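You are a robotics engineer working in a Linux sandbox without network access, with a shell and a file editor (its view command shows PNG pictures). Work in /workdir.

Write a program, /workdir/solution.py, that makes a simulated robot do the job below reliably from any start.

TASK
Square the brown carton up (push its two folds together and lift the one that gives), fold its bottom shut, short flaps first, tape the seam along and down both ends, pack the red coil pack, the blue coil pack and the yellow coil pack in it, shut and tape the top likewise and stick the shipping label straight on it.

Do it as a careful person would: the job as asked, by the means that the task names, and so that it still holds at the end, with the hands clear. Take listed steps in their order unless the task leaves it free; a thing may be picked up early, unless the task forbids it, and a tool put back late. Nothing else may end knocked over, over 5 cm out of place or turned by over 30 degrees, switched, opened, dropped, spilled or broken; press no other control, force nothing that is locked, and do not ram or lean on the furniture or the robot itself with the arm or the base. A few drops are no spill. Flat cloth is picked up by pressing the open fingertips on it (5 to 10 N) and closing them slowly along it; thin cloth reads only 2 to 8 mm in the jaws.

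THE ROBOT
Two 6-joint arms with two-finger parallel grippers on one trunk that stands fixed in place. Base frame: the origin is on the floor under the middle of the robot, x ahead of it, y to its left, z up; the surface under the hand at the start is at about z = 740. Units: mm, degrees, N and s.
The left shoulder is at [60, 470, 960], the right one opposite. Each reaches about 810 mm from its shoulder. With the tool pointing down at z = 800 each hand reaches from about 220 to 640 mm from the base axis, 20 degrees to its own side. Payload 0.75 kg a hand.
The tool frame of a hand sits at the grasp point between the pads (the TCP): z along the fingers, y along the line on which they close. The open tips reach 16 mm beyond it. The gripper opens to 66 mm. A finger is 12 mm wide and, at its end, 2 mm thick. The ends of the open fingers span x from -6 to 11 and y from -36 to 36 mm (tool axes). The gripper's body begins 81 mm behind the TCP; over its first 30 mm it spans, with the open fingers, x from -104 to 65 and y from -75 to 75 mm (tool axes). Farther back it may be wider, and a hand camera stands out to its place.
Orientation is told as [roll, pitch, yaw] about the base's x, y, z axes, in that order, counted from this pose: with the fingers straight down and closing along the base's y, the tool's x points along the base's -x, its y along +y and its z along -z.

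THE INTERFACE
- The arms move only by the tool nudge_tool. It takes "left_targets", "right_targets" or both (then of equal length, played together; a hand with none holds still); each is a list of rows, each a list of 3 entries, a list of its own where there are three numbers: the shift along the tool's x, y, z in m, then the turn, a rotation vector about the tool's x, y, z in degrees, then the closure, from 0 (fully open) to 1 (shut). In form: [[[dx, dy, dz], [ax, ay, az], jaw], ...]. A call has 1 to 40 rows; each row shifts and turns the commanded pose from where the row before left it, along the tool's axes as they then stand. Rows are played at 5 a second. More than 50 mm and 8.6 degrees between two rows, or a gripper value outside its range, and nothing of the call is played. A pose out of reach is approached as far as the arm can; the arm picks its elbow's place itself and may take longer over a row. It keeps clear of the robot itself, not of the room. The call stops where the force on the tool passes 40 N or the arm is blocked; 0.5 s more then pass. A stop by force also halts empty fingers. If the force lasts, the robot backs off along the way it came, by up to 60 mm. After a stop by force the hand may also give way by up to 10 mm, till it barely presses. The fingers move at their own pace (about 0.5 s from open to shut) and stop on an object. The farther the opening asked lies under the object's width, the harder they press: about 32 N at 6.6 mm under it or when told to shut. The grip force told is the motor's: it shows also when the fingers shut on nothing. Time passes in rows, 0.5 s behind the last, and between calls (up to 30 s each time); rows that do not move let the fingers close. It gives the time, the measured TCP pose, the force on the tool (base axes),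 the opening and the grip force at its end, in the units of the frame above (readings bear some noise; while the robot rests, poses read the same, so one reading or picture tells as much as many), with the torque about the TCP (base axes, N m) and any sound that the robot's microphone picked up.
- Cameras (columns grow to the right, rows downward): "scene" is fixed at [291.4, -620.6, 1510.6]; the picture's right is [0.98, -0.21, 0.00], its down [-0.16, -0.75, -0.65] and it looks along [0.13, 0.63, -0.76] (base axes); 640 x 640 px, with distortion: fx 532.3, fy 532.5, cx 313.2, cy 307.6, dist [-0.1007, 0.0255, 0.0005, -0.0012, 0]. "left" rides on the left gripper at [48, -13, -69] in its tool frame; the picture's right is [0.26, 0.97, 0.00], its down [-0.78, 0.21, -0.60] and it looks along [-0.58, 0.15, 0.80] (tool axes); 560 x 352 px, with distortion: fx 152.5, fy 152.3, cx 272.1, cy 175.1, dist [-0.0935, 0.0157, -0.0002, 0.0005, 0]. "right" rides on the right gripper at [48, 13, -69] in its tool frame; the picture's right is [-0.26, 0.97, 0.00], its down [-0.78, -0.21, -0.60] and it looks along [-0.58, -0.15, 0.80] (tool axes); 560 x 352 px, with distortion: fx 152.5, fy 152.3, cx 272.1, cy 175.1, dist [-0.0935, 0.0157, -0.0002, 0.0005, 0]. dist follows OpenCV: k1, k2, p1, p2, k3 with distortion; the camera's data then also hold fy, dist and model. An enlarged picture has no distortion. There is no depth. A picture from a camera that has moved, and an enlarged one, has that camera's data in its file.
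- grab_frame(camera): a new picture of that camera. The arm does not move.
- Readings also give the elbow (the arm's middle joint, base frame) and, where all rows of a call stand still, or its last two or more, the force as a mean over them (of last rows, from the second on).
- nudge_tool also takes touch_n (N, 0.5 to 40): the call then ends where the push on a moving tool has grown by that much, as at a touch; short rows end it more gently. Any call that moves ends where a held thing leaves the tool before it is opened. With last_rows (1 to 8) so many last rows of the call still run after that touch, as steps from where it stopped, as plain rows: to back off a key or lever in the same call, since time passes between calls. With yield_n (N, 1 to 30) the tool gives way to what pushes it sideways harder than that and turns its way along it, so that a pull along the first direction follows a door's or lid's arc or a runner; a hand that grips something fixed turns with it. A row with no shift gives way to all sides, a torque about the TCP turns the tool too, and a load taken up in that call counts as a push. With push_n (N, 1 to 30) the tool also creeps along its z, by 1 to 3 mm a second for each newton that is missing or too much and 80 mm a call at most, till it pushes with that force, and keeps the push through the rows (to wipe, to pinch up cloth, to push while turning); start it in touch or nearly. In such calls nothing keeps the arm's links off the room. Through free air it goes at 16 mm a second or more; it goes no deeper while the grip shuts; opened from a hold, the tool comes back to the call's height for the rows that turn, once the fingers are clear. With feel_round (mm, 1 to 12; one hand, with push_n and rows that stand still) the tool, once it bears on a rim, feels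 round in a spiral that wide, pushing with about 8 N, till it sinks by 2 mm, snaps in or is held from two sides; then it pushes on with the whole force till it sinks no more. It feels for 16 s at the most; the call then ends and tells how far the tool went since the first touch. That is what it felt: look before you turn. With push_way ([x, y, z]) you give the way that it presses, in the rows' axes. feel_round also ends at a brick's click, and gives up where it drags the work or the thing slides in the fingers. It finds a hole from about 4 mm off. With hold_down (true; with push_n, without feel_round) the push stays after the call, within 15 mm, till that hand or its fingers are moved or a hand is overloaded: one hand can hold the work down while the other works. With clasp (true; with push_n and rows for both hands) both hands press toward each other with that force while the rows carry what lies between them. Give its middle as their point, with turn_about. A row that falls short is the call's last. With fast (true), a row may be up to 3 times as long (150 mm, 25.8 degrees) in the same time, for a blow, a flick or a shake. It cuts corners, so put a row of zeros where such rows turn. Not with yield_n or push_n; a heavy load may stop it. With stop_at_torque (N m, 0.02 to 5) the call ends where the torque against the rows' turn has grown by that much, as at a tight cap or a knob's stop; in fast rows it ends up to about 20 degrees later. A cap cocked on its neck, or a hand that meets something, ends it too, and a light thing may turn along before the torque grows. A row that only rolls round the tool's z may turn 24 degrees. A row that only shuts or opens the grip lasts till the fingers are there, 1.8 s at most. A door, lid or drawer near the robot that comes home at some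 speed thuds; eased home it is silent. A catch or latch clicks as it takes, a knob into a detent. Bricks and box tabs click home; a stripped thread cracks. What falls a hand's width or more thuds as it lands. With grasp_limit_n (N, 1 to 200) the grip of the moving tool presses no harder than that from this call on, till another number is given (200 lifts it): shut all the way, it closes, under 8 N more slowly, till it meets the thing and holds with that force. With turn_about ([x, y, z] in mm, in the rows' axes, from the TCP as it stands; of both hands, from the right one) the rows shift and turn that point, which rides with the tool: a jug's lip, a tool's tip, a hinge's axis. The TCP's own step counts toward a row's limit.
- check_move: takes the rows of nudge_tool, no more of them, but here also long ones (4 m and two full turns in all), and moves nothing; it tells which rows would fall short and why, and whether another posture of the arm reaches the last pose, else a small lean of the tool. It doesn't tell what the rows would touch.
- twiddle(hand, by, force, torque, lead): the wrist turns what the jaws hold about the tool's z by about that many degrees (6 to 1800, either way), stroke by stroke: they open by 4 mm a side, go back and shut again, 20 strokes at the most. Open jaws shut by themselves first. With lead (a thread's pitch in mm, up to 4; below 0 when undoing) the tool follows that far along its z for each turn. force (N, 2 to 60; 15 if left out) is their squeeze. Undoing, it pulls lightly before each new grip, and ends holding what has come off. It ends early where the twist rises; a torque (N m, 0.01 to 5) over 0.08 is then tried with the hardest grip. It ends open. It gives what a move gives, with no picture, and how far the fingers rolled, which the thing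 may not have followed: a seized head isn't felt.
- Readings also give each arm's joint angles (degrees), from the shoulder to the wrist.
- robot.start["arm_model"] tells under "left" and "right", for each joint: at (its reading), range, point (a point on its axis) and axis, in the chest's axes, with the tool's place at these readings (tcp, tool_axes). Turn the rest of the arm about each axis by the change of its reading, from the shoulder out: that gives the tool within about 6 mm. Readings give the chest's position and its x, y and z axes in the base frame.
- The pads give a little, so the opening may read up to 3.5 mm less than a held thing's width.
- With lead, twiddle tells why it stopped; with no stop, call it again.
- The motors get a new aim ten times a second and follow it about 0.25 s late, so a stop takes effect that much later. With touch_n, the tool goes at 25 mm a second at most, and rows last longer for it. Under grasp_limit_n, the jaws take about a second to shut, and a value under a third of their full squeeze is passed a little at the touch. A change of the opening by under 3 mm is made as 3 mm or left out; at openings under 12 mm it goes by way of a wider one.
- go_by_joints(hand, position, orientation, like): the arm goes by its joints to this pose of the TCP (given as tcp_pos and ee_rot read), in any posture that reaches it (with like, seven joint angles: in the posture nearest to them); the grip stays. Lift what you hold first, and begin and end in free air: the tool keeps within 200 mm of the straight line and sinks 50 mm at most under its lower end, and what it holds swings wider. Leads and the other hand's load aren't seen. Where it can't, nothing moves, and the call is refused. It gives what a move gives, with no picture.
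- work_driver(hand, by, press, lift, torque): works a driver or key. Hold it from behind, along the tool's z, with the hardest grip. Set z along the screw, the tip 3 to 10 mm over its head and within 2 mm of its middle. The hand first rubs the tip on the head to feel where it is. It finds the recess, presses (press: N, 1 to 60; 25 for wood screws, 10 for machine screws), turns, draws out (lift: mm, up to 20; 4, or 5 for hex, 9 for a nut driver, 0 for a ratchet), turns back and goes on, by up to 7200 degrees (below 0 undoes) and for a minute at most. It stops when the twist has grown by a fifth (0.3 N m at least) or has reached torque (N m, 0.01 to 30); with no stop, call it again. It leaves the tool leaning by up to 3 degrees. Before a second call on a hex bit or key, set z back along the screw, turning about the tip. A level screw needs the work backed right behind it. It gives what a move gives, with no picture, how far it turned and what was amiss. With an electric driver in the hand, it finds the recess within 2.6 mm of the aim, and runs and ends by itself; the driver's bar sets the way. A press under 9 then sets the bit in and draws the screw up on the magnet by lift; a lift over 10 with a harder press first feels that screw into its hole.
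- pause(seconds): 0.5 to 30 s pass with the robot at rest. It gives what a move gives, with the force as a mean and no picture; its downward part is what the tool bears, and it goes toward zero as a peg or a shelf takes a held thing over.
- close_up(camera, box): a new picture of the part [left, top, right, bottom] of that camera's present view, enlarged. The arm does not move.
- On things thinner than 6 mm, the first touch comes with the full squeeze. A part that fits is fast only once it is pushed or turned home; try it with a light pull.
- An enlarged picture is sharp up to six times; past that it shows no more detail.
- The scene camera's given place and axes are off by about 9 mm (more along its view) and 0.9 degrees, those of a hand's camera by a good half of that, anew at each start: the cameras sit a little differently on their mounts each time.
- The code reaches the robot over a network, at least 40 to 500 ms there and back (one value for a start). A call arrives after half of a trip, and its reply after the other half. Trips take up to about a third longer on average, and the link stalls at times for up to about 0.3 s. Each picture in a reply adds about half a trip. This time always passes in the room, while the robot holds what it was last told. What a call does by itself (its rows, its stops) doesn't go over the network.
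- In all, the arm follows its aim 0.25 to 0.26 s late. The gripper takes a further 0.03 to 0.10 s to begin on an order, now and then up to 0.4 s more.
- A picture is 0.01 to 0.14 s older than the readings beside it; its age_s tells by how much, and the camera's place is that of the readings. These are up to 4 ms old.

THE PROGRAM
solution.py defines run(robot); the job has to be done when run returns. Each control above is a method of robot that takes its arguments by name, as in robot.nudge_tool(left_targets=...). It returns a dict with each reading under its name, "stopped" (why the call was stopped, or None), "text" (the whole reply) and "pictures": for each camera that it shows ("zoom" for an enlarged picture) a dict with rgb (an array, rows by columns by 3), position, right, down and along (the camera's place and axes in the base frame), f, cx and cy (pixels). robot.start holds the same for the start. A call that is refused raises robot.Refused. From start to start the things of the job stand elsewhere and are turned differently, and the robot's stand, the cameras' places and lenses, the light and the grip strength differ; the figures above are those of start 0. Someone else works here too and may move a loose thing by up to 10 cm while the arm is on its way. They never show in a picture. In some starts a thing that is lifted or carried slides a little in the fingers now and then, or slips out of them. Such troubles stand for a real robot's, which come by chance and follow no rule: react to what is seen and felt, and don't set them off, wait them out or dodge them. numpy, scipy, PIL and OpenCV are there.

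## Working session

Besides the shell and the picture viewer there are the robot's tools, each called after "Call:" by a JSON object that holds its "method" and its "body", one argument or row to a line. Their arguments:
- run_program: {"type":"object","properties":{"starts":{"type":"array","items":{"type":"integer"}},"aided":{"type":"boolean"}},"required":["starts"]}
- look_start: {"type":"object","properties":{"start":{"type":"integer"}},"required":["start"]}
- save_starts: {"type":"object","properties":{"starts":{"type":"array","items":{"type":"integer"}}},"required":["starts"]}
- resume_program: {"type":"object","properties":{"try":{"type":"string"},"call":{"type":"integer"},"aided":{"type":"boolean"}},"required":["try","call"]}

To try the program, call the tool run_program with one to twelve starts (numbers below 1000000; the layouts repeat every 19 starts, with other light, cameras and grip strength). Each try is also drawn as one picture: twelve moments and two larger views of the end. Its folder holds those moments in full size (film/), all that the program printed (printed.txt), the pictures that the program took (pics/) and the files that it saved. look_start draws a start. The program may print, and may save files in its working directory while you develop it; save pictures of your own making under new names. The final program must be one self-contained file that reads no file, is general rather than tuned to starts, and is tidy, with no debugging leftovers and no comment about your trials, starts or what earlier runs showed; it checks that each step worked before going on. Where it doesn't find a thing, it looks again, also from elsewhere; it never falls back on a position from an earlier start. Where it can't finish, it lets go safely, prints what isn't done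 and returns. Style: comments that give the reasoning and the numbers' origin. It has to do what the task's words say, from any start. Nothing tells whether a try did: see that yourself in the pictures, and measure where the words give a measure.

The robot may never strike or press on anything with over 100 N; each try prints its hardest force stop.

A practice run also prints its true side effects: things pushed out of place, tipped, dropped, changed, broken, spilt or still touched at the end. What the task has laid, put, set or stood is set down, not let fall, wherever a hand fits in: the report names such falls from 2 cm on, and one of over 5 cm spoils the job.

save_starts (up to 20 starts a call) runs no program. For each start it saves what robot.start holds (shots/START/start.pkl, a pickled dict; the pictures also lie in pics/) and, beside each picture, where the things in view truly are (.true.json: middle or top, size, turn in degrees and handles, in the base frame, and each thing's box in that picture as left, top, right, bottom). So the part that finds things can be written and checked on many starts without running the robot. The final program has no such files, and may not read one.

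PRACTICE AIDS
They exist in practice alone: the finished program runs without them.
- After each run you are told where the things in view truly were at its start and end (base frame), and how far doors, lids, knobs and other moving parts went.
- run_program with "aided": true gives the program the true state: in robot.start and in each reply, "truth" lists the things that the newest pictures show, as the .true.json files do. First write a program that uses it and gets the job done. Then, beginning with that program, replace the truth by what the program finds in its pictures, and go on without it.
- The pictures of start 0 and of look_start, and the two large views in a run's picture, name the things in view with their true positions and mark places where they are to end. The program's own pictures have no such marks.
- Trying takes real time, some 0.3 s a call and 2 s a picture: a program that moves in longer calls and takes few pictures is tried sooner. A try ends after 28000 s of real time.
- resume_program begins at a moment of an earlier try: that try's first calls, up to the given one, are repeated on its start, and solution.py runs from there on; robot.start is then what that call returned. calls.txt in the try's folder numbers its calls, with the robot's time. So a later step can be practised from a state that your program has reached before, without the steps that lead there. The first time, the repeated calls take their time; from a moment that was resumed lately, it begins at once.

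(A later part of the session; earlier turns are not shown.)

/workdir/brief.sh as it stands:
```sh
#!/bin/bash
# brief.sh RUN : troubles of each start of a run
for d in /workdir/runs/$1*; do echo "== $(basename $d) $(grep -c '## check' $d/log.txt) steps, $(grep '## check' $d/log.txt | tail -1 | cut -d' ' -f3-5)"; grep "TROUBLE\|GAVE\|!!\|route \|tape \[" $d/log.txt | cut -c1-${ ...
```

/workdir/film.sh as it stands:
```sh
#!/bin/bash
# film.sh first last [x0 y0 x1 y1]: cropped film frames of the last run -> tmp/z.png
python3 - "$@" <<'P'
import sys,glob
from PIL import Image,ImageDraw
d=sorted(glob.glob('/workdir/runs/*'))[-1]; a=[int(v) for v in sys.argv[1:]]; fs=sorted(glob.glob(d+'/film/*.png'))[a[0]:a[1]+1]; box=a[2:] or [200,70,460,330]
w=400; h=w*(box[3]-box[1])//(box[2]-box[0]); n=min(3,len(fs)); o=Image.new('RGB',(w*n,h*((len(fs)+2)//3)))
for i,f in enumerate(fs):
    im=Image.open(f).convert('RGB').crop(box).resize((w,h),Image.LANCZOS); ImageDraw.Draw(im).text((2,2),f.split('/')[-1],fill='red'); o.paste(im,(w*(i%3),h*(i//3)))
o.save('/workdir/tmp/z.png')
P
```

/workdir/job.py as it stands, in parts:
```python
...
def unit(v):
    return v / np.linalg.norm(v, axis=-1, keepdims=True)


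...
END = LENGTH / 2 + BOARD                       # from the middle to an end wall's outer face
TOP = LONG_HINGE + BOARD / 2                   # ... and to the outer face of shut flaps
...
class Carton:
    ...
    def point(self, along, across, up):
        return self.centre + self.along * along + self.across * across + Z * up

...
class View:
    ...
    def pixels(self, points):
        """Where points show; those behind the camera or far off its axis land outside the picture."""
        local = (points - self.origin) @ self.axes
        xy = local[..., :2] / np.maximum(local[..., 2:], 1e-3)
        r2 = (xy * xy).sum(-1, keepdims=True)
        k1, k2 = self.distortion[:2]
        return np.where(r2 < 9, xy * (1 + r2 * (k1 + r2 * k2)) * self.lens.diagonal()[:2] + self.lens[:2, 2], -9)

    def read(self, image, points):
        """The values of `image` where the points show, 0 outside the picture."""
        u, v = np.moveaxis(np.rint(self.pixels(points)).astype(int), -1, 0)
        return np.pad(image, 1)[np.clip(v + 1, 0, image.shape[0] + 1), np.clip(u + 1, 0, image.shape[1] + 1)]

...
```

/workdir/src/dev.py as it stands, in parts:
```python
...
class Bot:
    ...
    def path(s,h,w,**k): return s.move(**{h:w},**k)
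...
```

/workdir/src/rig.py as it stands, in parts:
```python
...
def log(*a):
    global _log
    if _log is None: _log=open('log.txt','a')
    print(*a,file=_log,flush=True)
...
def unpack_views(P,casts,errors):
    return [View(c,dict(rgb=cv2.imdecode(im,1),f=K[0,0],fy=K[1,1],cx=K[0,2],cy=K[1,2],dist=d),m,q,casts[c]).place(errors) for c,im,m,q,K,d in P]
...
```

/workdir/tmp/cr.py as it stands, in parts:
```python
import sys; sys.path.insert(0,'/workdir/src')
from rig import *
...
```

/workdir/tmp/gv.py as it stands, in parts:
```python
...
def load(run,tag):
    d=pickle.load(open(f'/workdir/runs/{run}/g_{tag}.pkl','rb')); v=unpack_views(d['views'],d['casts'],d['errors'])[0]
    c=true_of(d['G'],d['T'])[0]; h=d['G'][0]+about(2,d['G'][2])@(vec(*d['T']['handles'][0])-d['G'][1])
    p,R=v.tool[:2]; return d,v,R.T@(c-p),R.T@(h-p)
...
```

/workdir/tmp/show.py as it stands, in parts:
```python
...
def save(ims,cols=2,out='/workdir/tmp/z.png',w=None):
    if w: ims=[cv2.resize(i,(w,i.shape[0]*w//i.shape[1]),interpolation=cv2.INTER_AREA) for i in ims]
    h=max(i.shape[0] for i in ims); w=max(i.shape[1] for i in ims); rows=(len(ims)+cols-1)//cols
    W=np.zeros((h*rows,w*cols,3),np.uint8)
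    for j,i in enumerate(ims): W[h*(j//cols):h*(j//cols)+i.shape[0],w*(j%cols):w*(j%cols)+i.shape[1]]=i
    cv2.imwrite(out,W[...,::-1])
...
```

```bash
cd /workdir; W=200 ./brief.sh 099 | grep -v "tape \["
```

```text
== 099_start0 20 steps, s20 call 734
[458] !! ['stopped in row 1 (left hand): the held thing left the tool; the commanded pose is now the measured one']
[458] TROUBLE pack the yellow pack: stopped in row 1 (left hand): the held thing left the tool; the commanded pose is now the measured one ['pack2141', 'park_pack2129', 'approach1098', 'travel1079', '
== 099_start102 20 steps, s20 call 844
[389] !! ['stopped in row 9 (left hand): the force on the tool passed its limit at 40 N (the readings are from after the stop); the commanded pose is now the measured one']
[389] TROUBLE lay it on its side: stopped in row 9 (left hand): the force on the tool passed its limit at 40 N (the readings are from after the stop); the commanded pose is now the measured one ['lay_
[417] !! ['stopped in row 13 (left hand): the force on the tool passed its limit at 40 N (the readings are from after the stop); the commanded pose is now the measured one']
[417] TROUBLE stand it upright: stopped in row 13 (left hand): the force on the tool passed its limit at 40 N (the readings are from after the stop); the commanded pose is now the measured one ['stand
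[445] !! ['stopped in row 5 (left hand): the held thing left the tool; the commanded pose is now the measured one']
[445] TROUBLE pack the red pack: stopped in row 5 (left hand): the held thing left the tool; the commanded pose is now the measured one ['pack2140', 'take_pack2111', 'go1019', 'move1016', 'play998', '
[467] !! ['stopped in row 4 (left hand): the held thing left the tool; the commanded pose is now the measured one']
[467] TROUBLE pack the red pack: stopped in row 4 (left hand): the held thing left the tool; the commanded pose is now the measured one ['pack2141', 'park_pack2129', 'approach1098', 'travel1079', 'pla
== 099_start213 6 steps, s6 call 243
[328] !! ['stopped in row 11 (right hand): the force on the tool passed its limit at 52 N (the readings are from after the stop); the commanded pose is now the measured one']
[328] TROUBLE tape the bottom: stopped in row 11 (right hand): the force on the tool passed its limit at 52 N (the readings are from after the stop); the commanded pose is now the measured one ['seal2
  route right [ -21.  -21.  123.  -11.   65. -128.] {'all': (21, 52)} 88
  route right [22.  2. 88.  0. 90. 22.] {'carton': (-18, 61), 'all': (-18, 61)} 88
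  route right [ -21.  -22.  110.  -10.   79. -131.] {} 88
  route right [22.  2. 88.  0. 90. 22.] {'carton': (-18, 61), 'all': (-18, 61)} 88
  route right [ -21.  -22.  110.  -10.   79. -131.] {} 88
  route right [22.  2. 88.  0. 90. 22.] {'carton': (-18, 61), 'all': (-18, 61)} 88
  route right [ -21.  -22.  110.  -10.   79. -131.] {} 88
  route right [22.  2. 88.  0. 90. 22.] {'carton': (-18, 61), 'all': (-18, 61)} 88
GAVE UP tape the bottom
  route right [ -21.  -22.  110.  -10.   79. -131.] {} 88
  route right [22.  2. 88.  0. 90. 22.] {'carton': (-18, 61), 'all': (-18, 61)} 88
== 099_start3 18 steps, s18 call 713
[714] TROUBLE press it down: refused: the controller broke the call off; the robot may have moved ['press_label2188', 'approach1098', 'travel1079', 'play998', 'call965']
GAVE UP press it down
== 099_start310 20 steps, s20 call 731
[313] !! ['stopped in row 9 (left hand): the force on the tool passed its limit at 40 N (the readings are from after the stop); the commanded pose is now the measured one']
[313] TROUBLE lay it on its side: stopped in row 9 (left hand): the force on the tool passed its limit at 40 N (the readings are from after the stop); the commanded pose is now the measured one ['lay_
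[340] !! ['stopped in row 13 (left hand): the force on the tool passed its limit at 40 N (the readings are from after the stop); the commanded pose is now the measured one']
[340] TROUBLE stand it upright: stopped in row 13 (left hand): the force on the tool passed its limit at 40 N (the readings are from after the stop); the commanded pose is now the measured one ['stand
[697] TROUBLE press it down: refused: the controller broke the call off; the robot may have moved ['press_label2188', 'approach1098', 'travel1079', 'play998', 'call965']
== 099_start427 6 steps, s6 call 202
[309] TROUBLE tape the bottom: the tape does not cover the seam and both ends ['seal2064']
[401] TROUBLE tape the bottom: the tape does not cover the seam and both ends ['seal2064']
[493] TROUBLE tape the bottom: the tape does not cover the seam and both ends ['seal2064']
[585] TROUBLE tape the bottom: the tape does not cover the seam and both ends ['seal2064']
[676] TROUBLE tape the bottom: the tape does not cover the seam and both ends ['seal2064']
GAVE UP tape the bottom
```

```bash
cd /workdir && for s in 0 3 102 213 310 427; do echo $s $(stat -c %y runs/099_start$s/* | cut -c12-19 | sort -u | tr '\n' ' ' | cut -c1-100); done; tail -32 runs/099_start3/calls.txt | tr '\n' ';'; echo; sed -n '685,705p' runs/099_start310/calls.txt | tr '\n' ';'; tail -8 runs/099_start3/log.txt | cut -c1-200; ls runs/099_start3
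```

```text
0 00:00:00 20:37:57 20:38:57 20:39:13 20:39:32 20:39:50 20:40:37 20:41:07 20:41:28 20:41:55 20:42:57 2
3 00:00:00 20:38:13 20:39:06 20:39:21 20:39:43 20:40:02 20:40:19 20:40:59 20:41:25 20:41:46 20:42:08 2
102 00:00:00 20:37:58 20:38:51 20:39:07 20:39:28 20:39:46 20:40:04 20:40:22 20:40:41 20:40:58 20:41:43 2
213 00:00:00 20:37:58 20:38:58 20:39:14 20:39:35 20:39:56 20:40:15 20:40:35 20:41:18 20:41:48 20:42:14 2
310 00:00:00 20:37:58 20:38:51 20:39:05 20:39:25 20:40:09 20:40:35 20:40:55 20:41:19 20:42:14 20:42:35 2
427 00:00:00 20:38:12 20:39:10 20:39:25 20:39:43 20:39:59 20:40:42 20:41:08 20:41:28 20:41:52 20:42:48 2
697 1558.2 s grab_frame;698 1558.5 s grab_frame;699 1560.3 s nudge_tool;700 1562.4 s nudge_tool;701 1564.1 s nudge_tool;702 1571.3 s nudge_tool;703 1571.5 s grab_frame;704 1572.7 s nudge_tool;705 1584.0 s nudge_tool;706 1586.1 s nudge_tool;707 1586.3 s grab_frame;708 1586.6 s grab_frame;709 1588.5 s nudge_tool;710 1595.0 s nudge_tool;711 1596.5 s nudge_tool;712 1600.7 s nudge_tool;713 1601.8 s nudge_tool;714 1606.9 s go_by_joints;715 1608.0 s nudge_tool;716 1609.5 s go_by_joints;717 1614.6 s go_by_joints;718 1615.7 s nudge_tool;719 1617.5 s go_by_joints;720 1623.1 s go_by_joints;721 1624.2 s nudge_tool;722 1626.2 s go_by_joints;723 1631.1 s go_by_joints;724 1632.2 s nudge_tool;725 1634.0 s go_by_joints;726 1639.3 s go_by_joints;727 1640.5 s nudge_tool;728 1642.4 s go_by_joints;
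685 1504.8 s nudge_tool;686 1511.5 s nudge_tool;687 1511.6 s grab_frame;688 1512.8 s nudge_tool;689 1519.5 s nudge_tool;690 1519.7 s grab_frame;691 1520.0 s grab_frame;692 1521.8 s nudge_tool;693 1528.3 s nudge_tool;694 1529.8 s nudge_tool;695 1533.9 s nudge_tool;696 1535.0 s nudge_tool;697 1540.6 s go_by_joints;698 1541.6 s nudge_tool;699 1543.4 s go_by_joints;700 1548.5 s go_by_joints;701 1549.6 s nudge_tool;702 1551.2 s go_by_joints;703 1556.5 s nudge_tool;704 1558.6 s nudge_tool;705 1558.8 s grab_frame;## checkpoint s18 call 713 t 1601.8
[714] TROUBLE press it down: refused: the controller broke the call off; the robot may have moved ['press_label2188', 'approach1098', 'travel1079', 'play998', 'call965']
[714] recover
[718] recover
[722] recover
[726] recover
GAVE UP press it down
[730] recover
calls.txt
film
film.png
log.txt
m068.pkl
m085.pkl
m102.pkl
m132.pkl
m149.pkl
m165.pkl
m183.pkl
m216.pkl
m236.pkl
m317.pkl
m337.pkl
m358.pkl
m379.pkl
m422.pkl
m465.pkl
m508.pkl
m526.pkl
m560.pkl
m580.pkl
m660.pkl
m679.pkl
pics
printed.txt
solution.py
state_s1.pkl
state_s10.pkl
state_s11.pkl
state_s12.pkl
state_s13.pkl
state_s14.pkl
state_s15.pkl
state_s16.pkl
state_s17.pkl
state_s18.pkl
state_s2.pkl
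state_s3.pkl
state_s4.pkl
state_s5.pkl
state_s6.pkl
state_s7.pkl
state_s8.pkl
state_s9.pkl
```

```bash
cd /workdir && for s in 0 3 310; do echo $s $(stat -c '%y' runs/099_start$s/state_s{15,16,17,18,19,20}.pkl runs/099_start$s/log.txt runs/099_start$s/film.png 2>/dev/null| cut -c12-19); done; sed -n '1070,1082p' job.py; ls runs/099_start3/pics | tail -4; grep -n "refus\|broke" -r runs/099_start3/calls.txt | head -3
```

```text
0 20:54:29 20:55:08 20:55:21 20:55:44 20:56:09 20:56:13 20:56:13 00:00:00
3 20:53:05 20:53:38 20:53:51 21:02:39 22:25:53 00:00:00
310 20:53:00 20:53:15 20:53:27 21:01:14 21:39:00 21:39:05 21:39:05 00:00:00
        for a, b in zip(route, route[1:]):
            postures = np.linspace(a, b, int(np.abs((b - a) * vec(1.3, 1.3, 1.3, 1, 1, 1)).sum() / 11) + 2)
            if a[4] * b[4] < 0:
                enter, leave = np.clip((np.sign(a[4]) * vec(20, -20) - a[4]) / (b[4] - a[4]), 0, 1)
                track += [(q, opening) for q in np.linspace(a, a + (b - a) * enter, int(len(postures) * enter) + 2)]
                self.play({arm: track})
                self.swing(arm, a + (b - a) * leave)
                track, postures = [], np.linspace(arm.aim, b, int(len(postures) * (1 - leave)) + 2)
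            track += [(q, opening) for q in postures[1:]]
        self.play({arm: track + track[-1:]})

    def back_off(self, hand):
        """Let go of a flap or a handle, and draw the hand out of the work. What it carries is lifted straight up."""
755_right.json
755_right.png
756_scene.json
756_scene.png
```

```bash
cd /workdir && ./film.sh 0 0 >/dev/null; python3 - <<'E'
from PIL import Image
import glob
fs=[sorted(glob.glob(f'/workdir/runs/099_start{s}/film/*.png'))[-1] for s in (3,310)]
o=Image.new('RGB',(1280,640))
for i,f in enumerate(fs): o.paste(Image.open(f).convert('RGB').resize((640,640)),(640*i,0))
o.save('/workdir/tmp/z.png'); print(fs)
E
```

```text
['/workdir/runs/099_start3/film/11_1646s.png', '/workdir/runs/099_start310/film/11_1622s.png']
```

View /workdir/tmp/z.png

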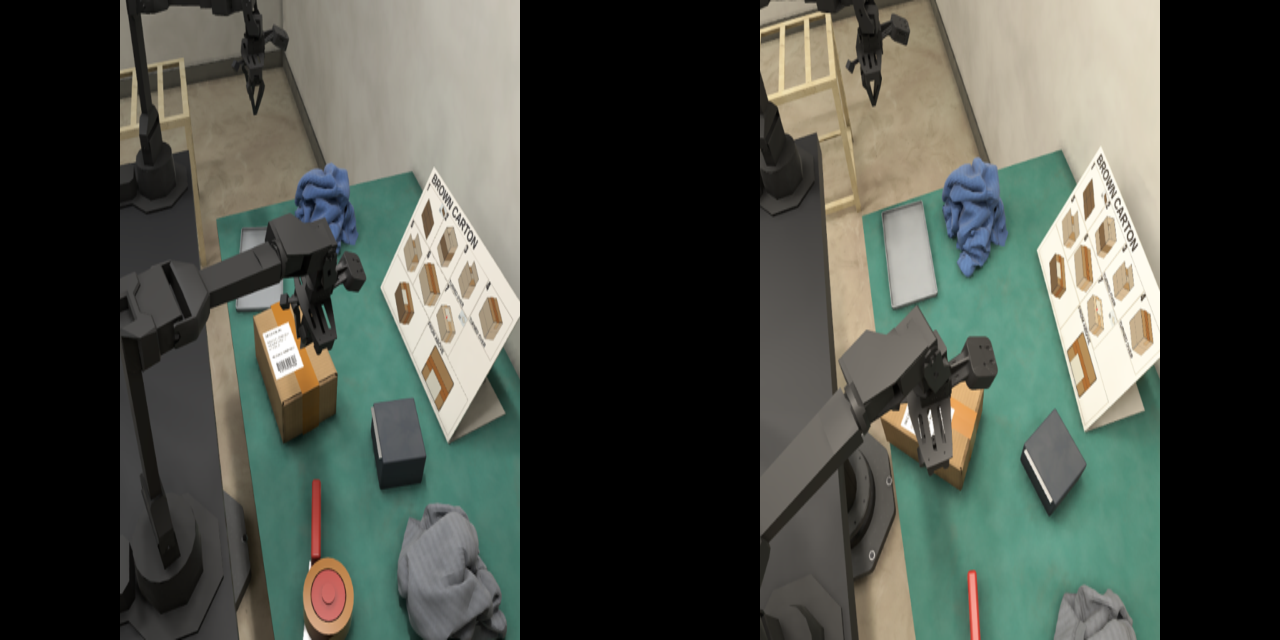

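```bash
cd /workdir && grep "tape \[\|^~" runs/099_start427/log.txt | cut -c1-330 | head -3; grep "TROUBLE" runs/099_start{213,102}/log.txt | sed 's/.*one \[/[/' | head -8| cut -c1-200;  grep "tape \[\|^~\|find" runs/099_start213/log.txt | cut -c1-300; python3 tmp/tv.py 099_start427:309 099_start427:401
```

```text
~ tapi 362,-189,-36 11
[291] tape [72. 10.] [ 2. -0. -4.] -146,-43:![  0  -3 -13] -128,-10F10:r -101,16:r![ 8  0 -9] -96,16:![13  1 -8] -50,16:rr 25,16:rrrr 70,16:rrr 82,16:r 100,16:r 100,18:![-10   4  -2] 126,16:![-11   4   1] 134,-6:![-12   4   0] 128,-6F-12:r 128,-43F-14:r 128,-43F-12:s![ -1  -1 -10] 165,-33:![-15   0   0]
~ tapi  11
['seal2062', 'put_gun2023', 'go1019', 'move1016', 'play998', 'call965']
['lay_on_side2083', 'tumble1853', 'move1016', 'play998', 'call965']
['stand_upright2095', 'tumble1853', 'move1016', 'play998', 'call965']
['pack2140', 'take_pack2111', 'go1019', 'move1016', 'play998', 'call965']
['pack2141', 'park_pack2129', 'approach1098', 'travel1079', 'play998', 'call965']
[41] find red tape gun 130 (301,-505,-90) [0.9 0.3 0.4]
[52] find red tape gun 130 (328,-609,-70) [ 0.5 -0.2  0. ]
~ tapi 345,-231,-44 1
[264] find red tape gun 130 (329,-610,-70) [ 1.3 -1.   0.3]
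[322] tape [71.  2.] [ 1. -2. -5.] -146,-43:![ 2 -3 -9] -128,-43F3:r -128,-29F4:r -128,-10F4:r -101,16:r -96,16:r -50,16:r![11  1 -2] 25,16:rrrrr 70,16:rr 82,16:r 92,16:r 128,-6F-15:r 128,-28F-17:r 128,-43F-17:r 128,-43F-15:![11  1 -6] 128,-43F-15:s![14  0 -7] 165,-33:r![-17  -1   8]
```

View /workdir/tmp/z.png

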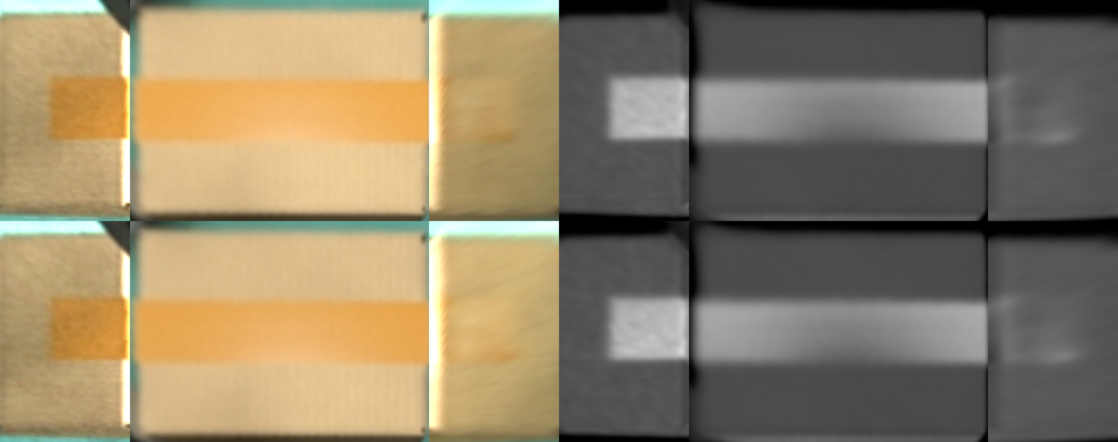

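```bash
cd /workdir && grep "tape \[" runs/099_start427/log.txt | cut -c1-150; cat > tmp/tt.py <<'E'
"""per spot tint contrast and view cosines for all post-tape measurements"""
import sys,re; sys.path.insert(0,'/workdir/src')
from rig import *
for d in sorted(glob.glob('/workdir/runs/09[39]*')):
    L=open(d+'/log.txt').read().split('\n'); out=[]
    for i,l in enumerate(L):
        if '] tape [' in l:
            n=next((m for m in L[i:] if '] seen' in m),None)
            if not n: continue
            n=int(n[1:n.index(']')]); D=pickle.load(open(f'{d}/m{n:03d}.pkl','rb')); V=unpack_views(D['views'],D['casts'],D['errors']); c=D['found']; o=[]
            for side in (-1,1):
                P=np.array([[c.point(side*END,a,TOP-down) for a in (0,-48,48)] for down in (12,28)])
                v=max(V,key=lambda v:unit(v.origin-P[0,0])@c.along*side); t=v.read(v.hues[...,0]-v.hues[...,1],P)
                o.append(f"c{unit(v.origin-P[0,0])@c.along*side:.2f} "+' '.join(f'{x:.2f}' for x in t[:,0]-t[:,1:].max(1)))
            out.append(f'{n}: '+' / '.join(o))
    print(d[14:],' | '.join(out[:3]))
E
python3 tmp/tt.py; python3 - <<'E'
import sys; sys.path.insert(0,'/workdir/src')
from rig import *
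ims=[]
for n in (309,676):
    D=pickle.load(open(f'/workdir/runs/099_start427/m{n}.pkl','rb')); V=unpack_views(D['views'],D['casts'],D['errors']); v=V[1]; u=v.pixels(D['found'].centre).astype(int)
    ims.append(cv2.resize(np.pad(v.rgb,((90,90),(90,90),(0,0)))[u[1]:u[1]+180,u[0]:u[0]+180],None,fx=2.5,fy=2.5))
save(ims,2)
E
```

```text
[291] tape [72. 10.] [ 2. -0. -4.] -146,-43:![  0  -3 -13] -128,-10F10:r -101,16:r![ 8  0 -9] -96,16:![13  1 -8] -50,16:rr 25,16:rrrr 70,16:rrr 82,16:
[383] tape [73. -4.] [ 0. -0. -2.] -128,-43F3:r -128,-29F4:r -128,-10F4:r -101,16:r -96,16:r -50,16:rr 25,16:rrrr 70,16:rrr 92,16:r 128,-6F-9:![ 9  2 
[475] tape [73. -4.] [ 2.  0. -4.] -146,-43:![ 0 -4 -9] -128,-43F3:r -128,-29F4:r -128,-10F4:r -101,16:r -96,16:r![-10  -1   1] -50,16:r 25,16:rrrrr 7
[567] tape [74. -4.] [ 2.  1. -4.] -146,-43:![  2  -4 -11] -128,-43F3:r -128,-29F4:r -128,-10F4:r -101,16:r -96,16:r -50,16:rr 25,16:rrrr 70,16:rr 82,
[658] tape [72. -2.] [ 2. -1. -4.] -146,-43:![  2  -4 -12] -128,-43F3:r -128,-29F4:r -128,-10F4:r -101,16:r -96,16:r -50,16:r 25,16:rrrrr 70,16:rr 82,
093_start0 
093_start1 330: c0.74 0.77 0.84 / c0.32 0.37 0.23 | 668: c0.65 0.80 0.76 / c0.35 0.37 0.30
093_start3 
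093_start7 370: c0.70 0.69 0.67 / c0.27 0.20 0.14 | 729: c0.70 0.62 0.64 / c0.27 0.16 0.11 | 821: c0.71 0.65 0.62 / c0.27 0.18 0.13
099_start0 306: c0.73 0.84 0.79 / c0.30 0.37 0.36 | 661: c0.61 0.82 0.79 / c0.35 0.31 0.35
099_start102 357: c0.51 0.61 0.57 / c0.33 0.24 0.16 | 773: c0.70 0.66 0.66 / c0.30 0.29 0.21
099_start213 
099_start3 317: c0.72 0.73 0.78 / c0.29 0.24 0.15 | 660: c0.67 0.57 0.64 / c0.31 0.15 0.18
099_start310 283: c0.52 0.64 0.61 / c0.35 0.32 0.32 | 663: c0.66 0.63 0.62 / c0.34 0.32 0.19
099_start427 309: c0.72 0.67 0.64 / c0.29 0.11 0.03 | 401: c0.73 0.71 0.65 / c0.29 0.13 0.08 | 493: c0.72 0.66 0.67 / c0.28 0.14 0.08
```

View /workdir/tmp/z.png

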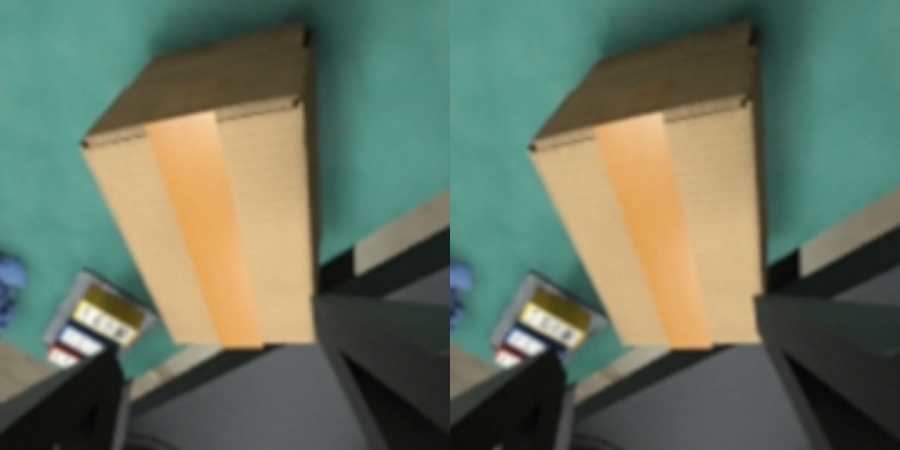

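```bash
cd /workdir; ls; wc -l parts/*.py
```

```text
__pycache__
brief.sh
build.sh
dry.py
dryall.sh
film.sh
job.py
last.sh
parts
pics
runs
shots
solution.py
src
start0
tmp
tools.py
   143 parts/10_geometry.py
   128 parts/20_arm.py
   137 parts/30_shapes.py
   300 parts/40_seeing.py
   124 parts/50_room.py
   309 parts/60_motion.py
   381 parts/70_poses.py
    87 parts/75_roller.py
   659 parts/80_job.py
  2268 total
```

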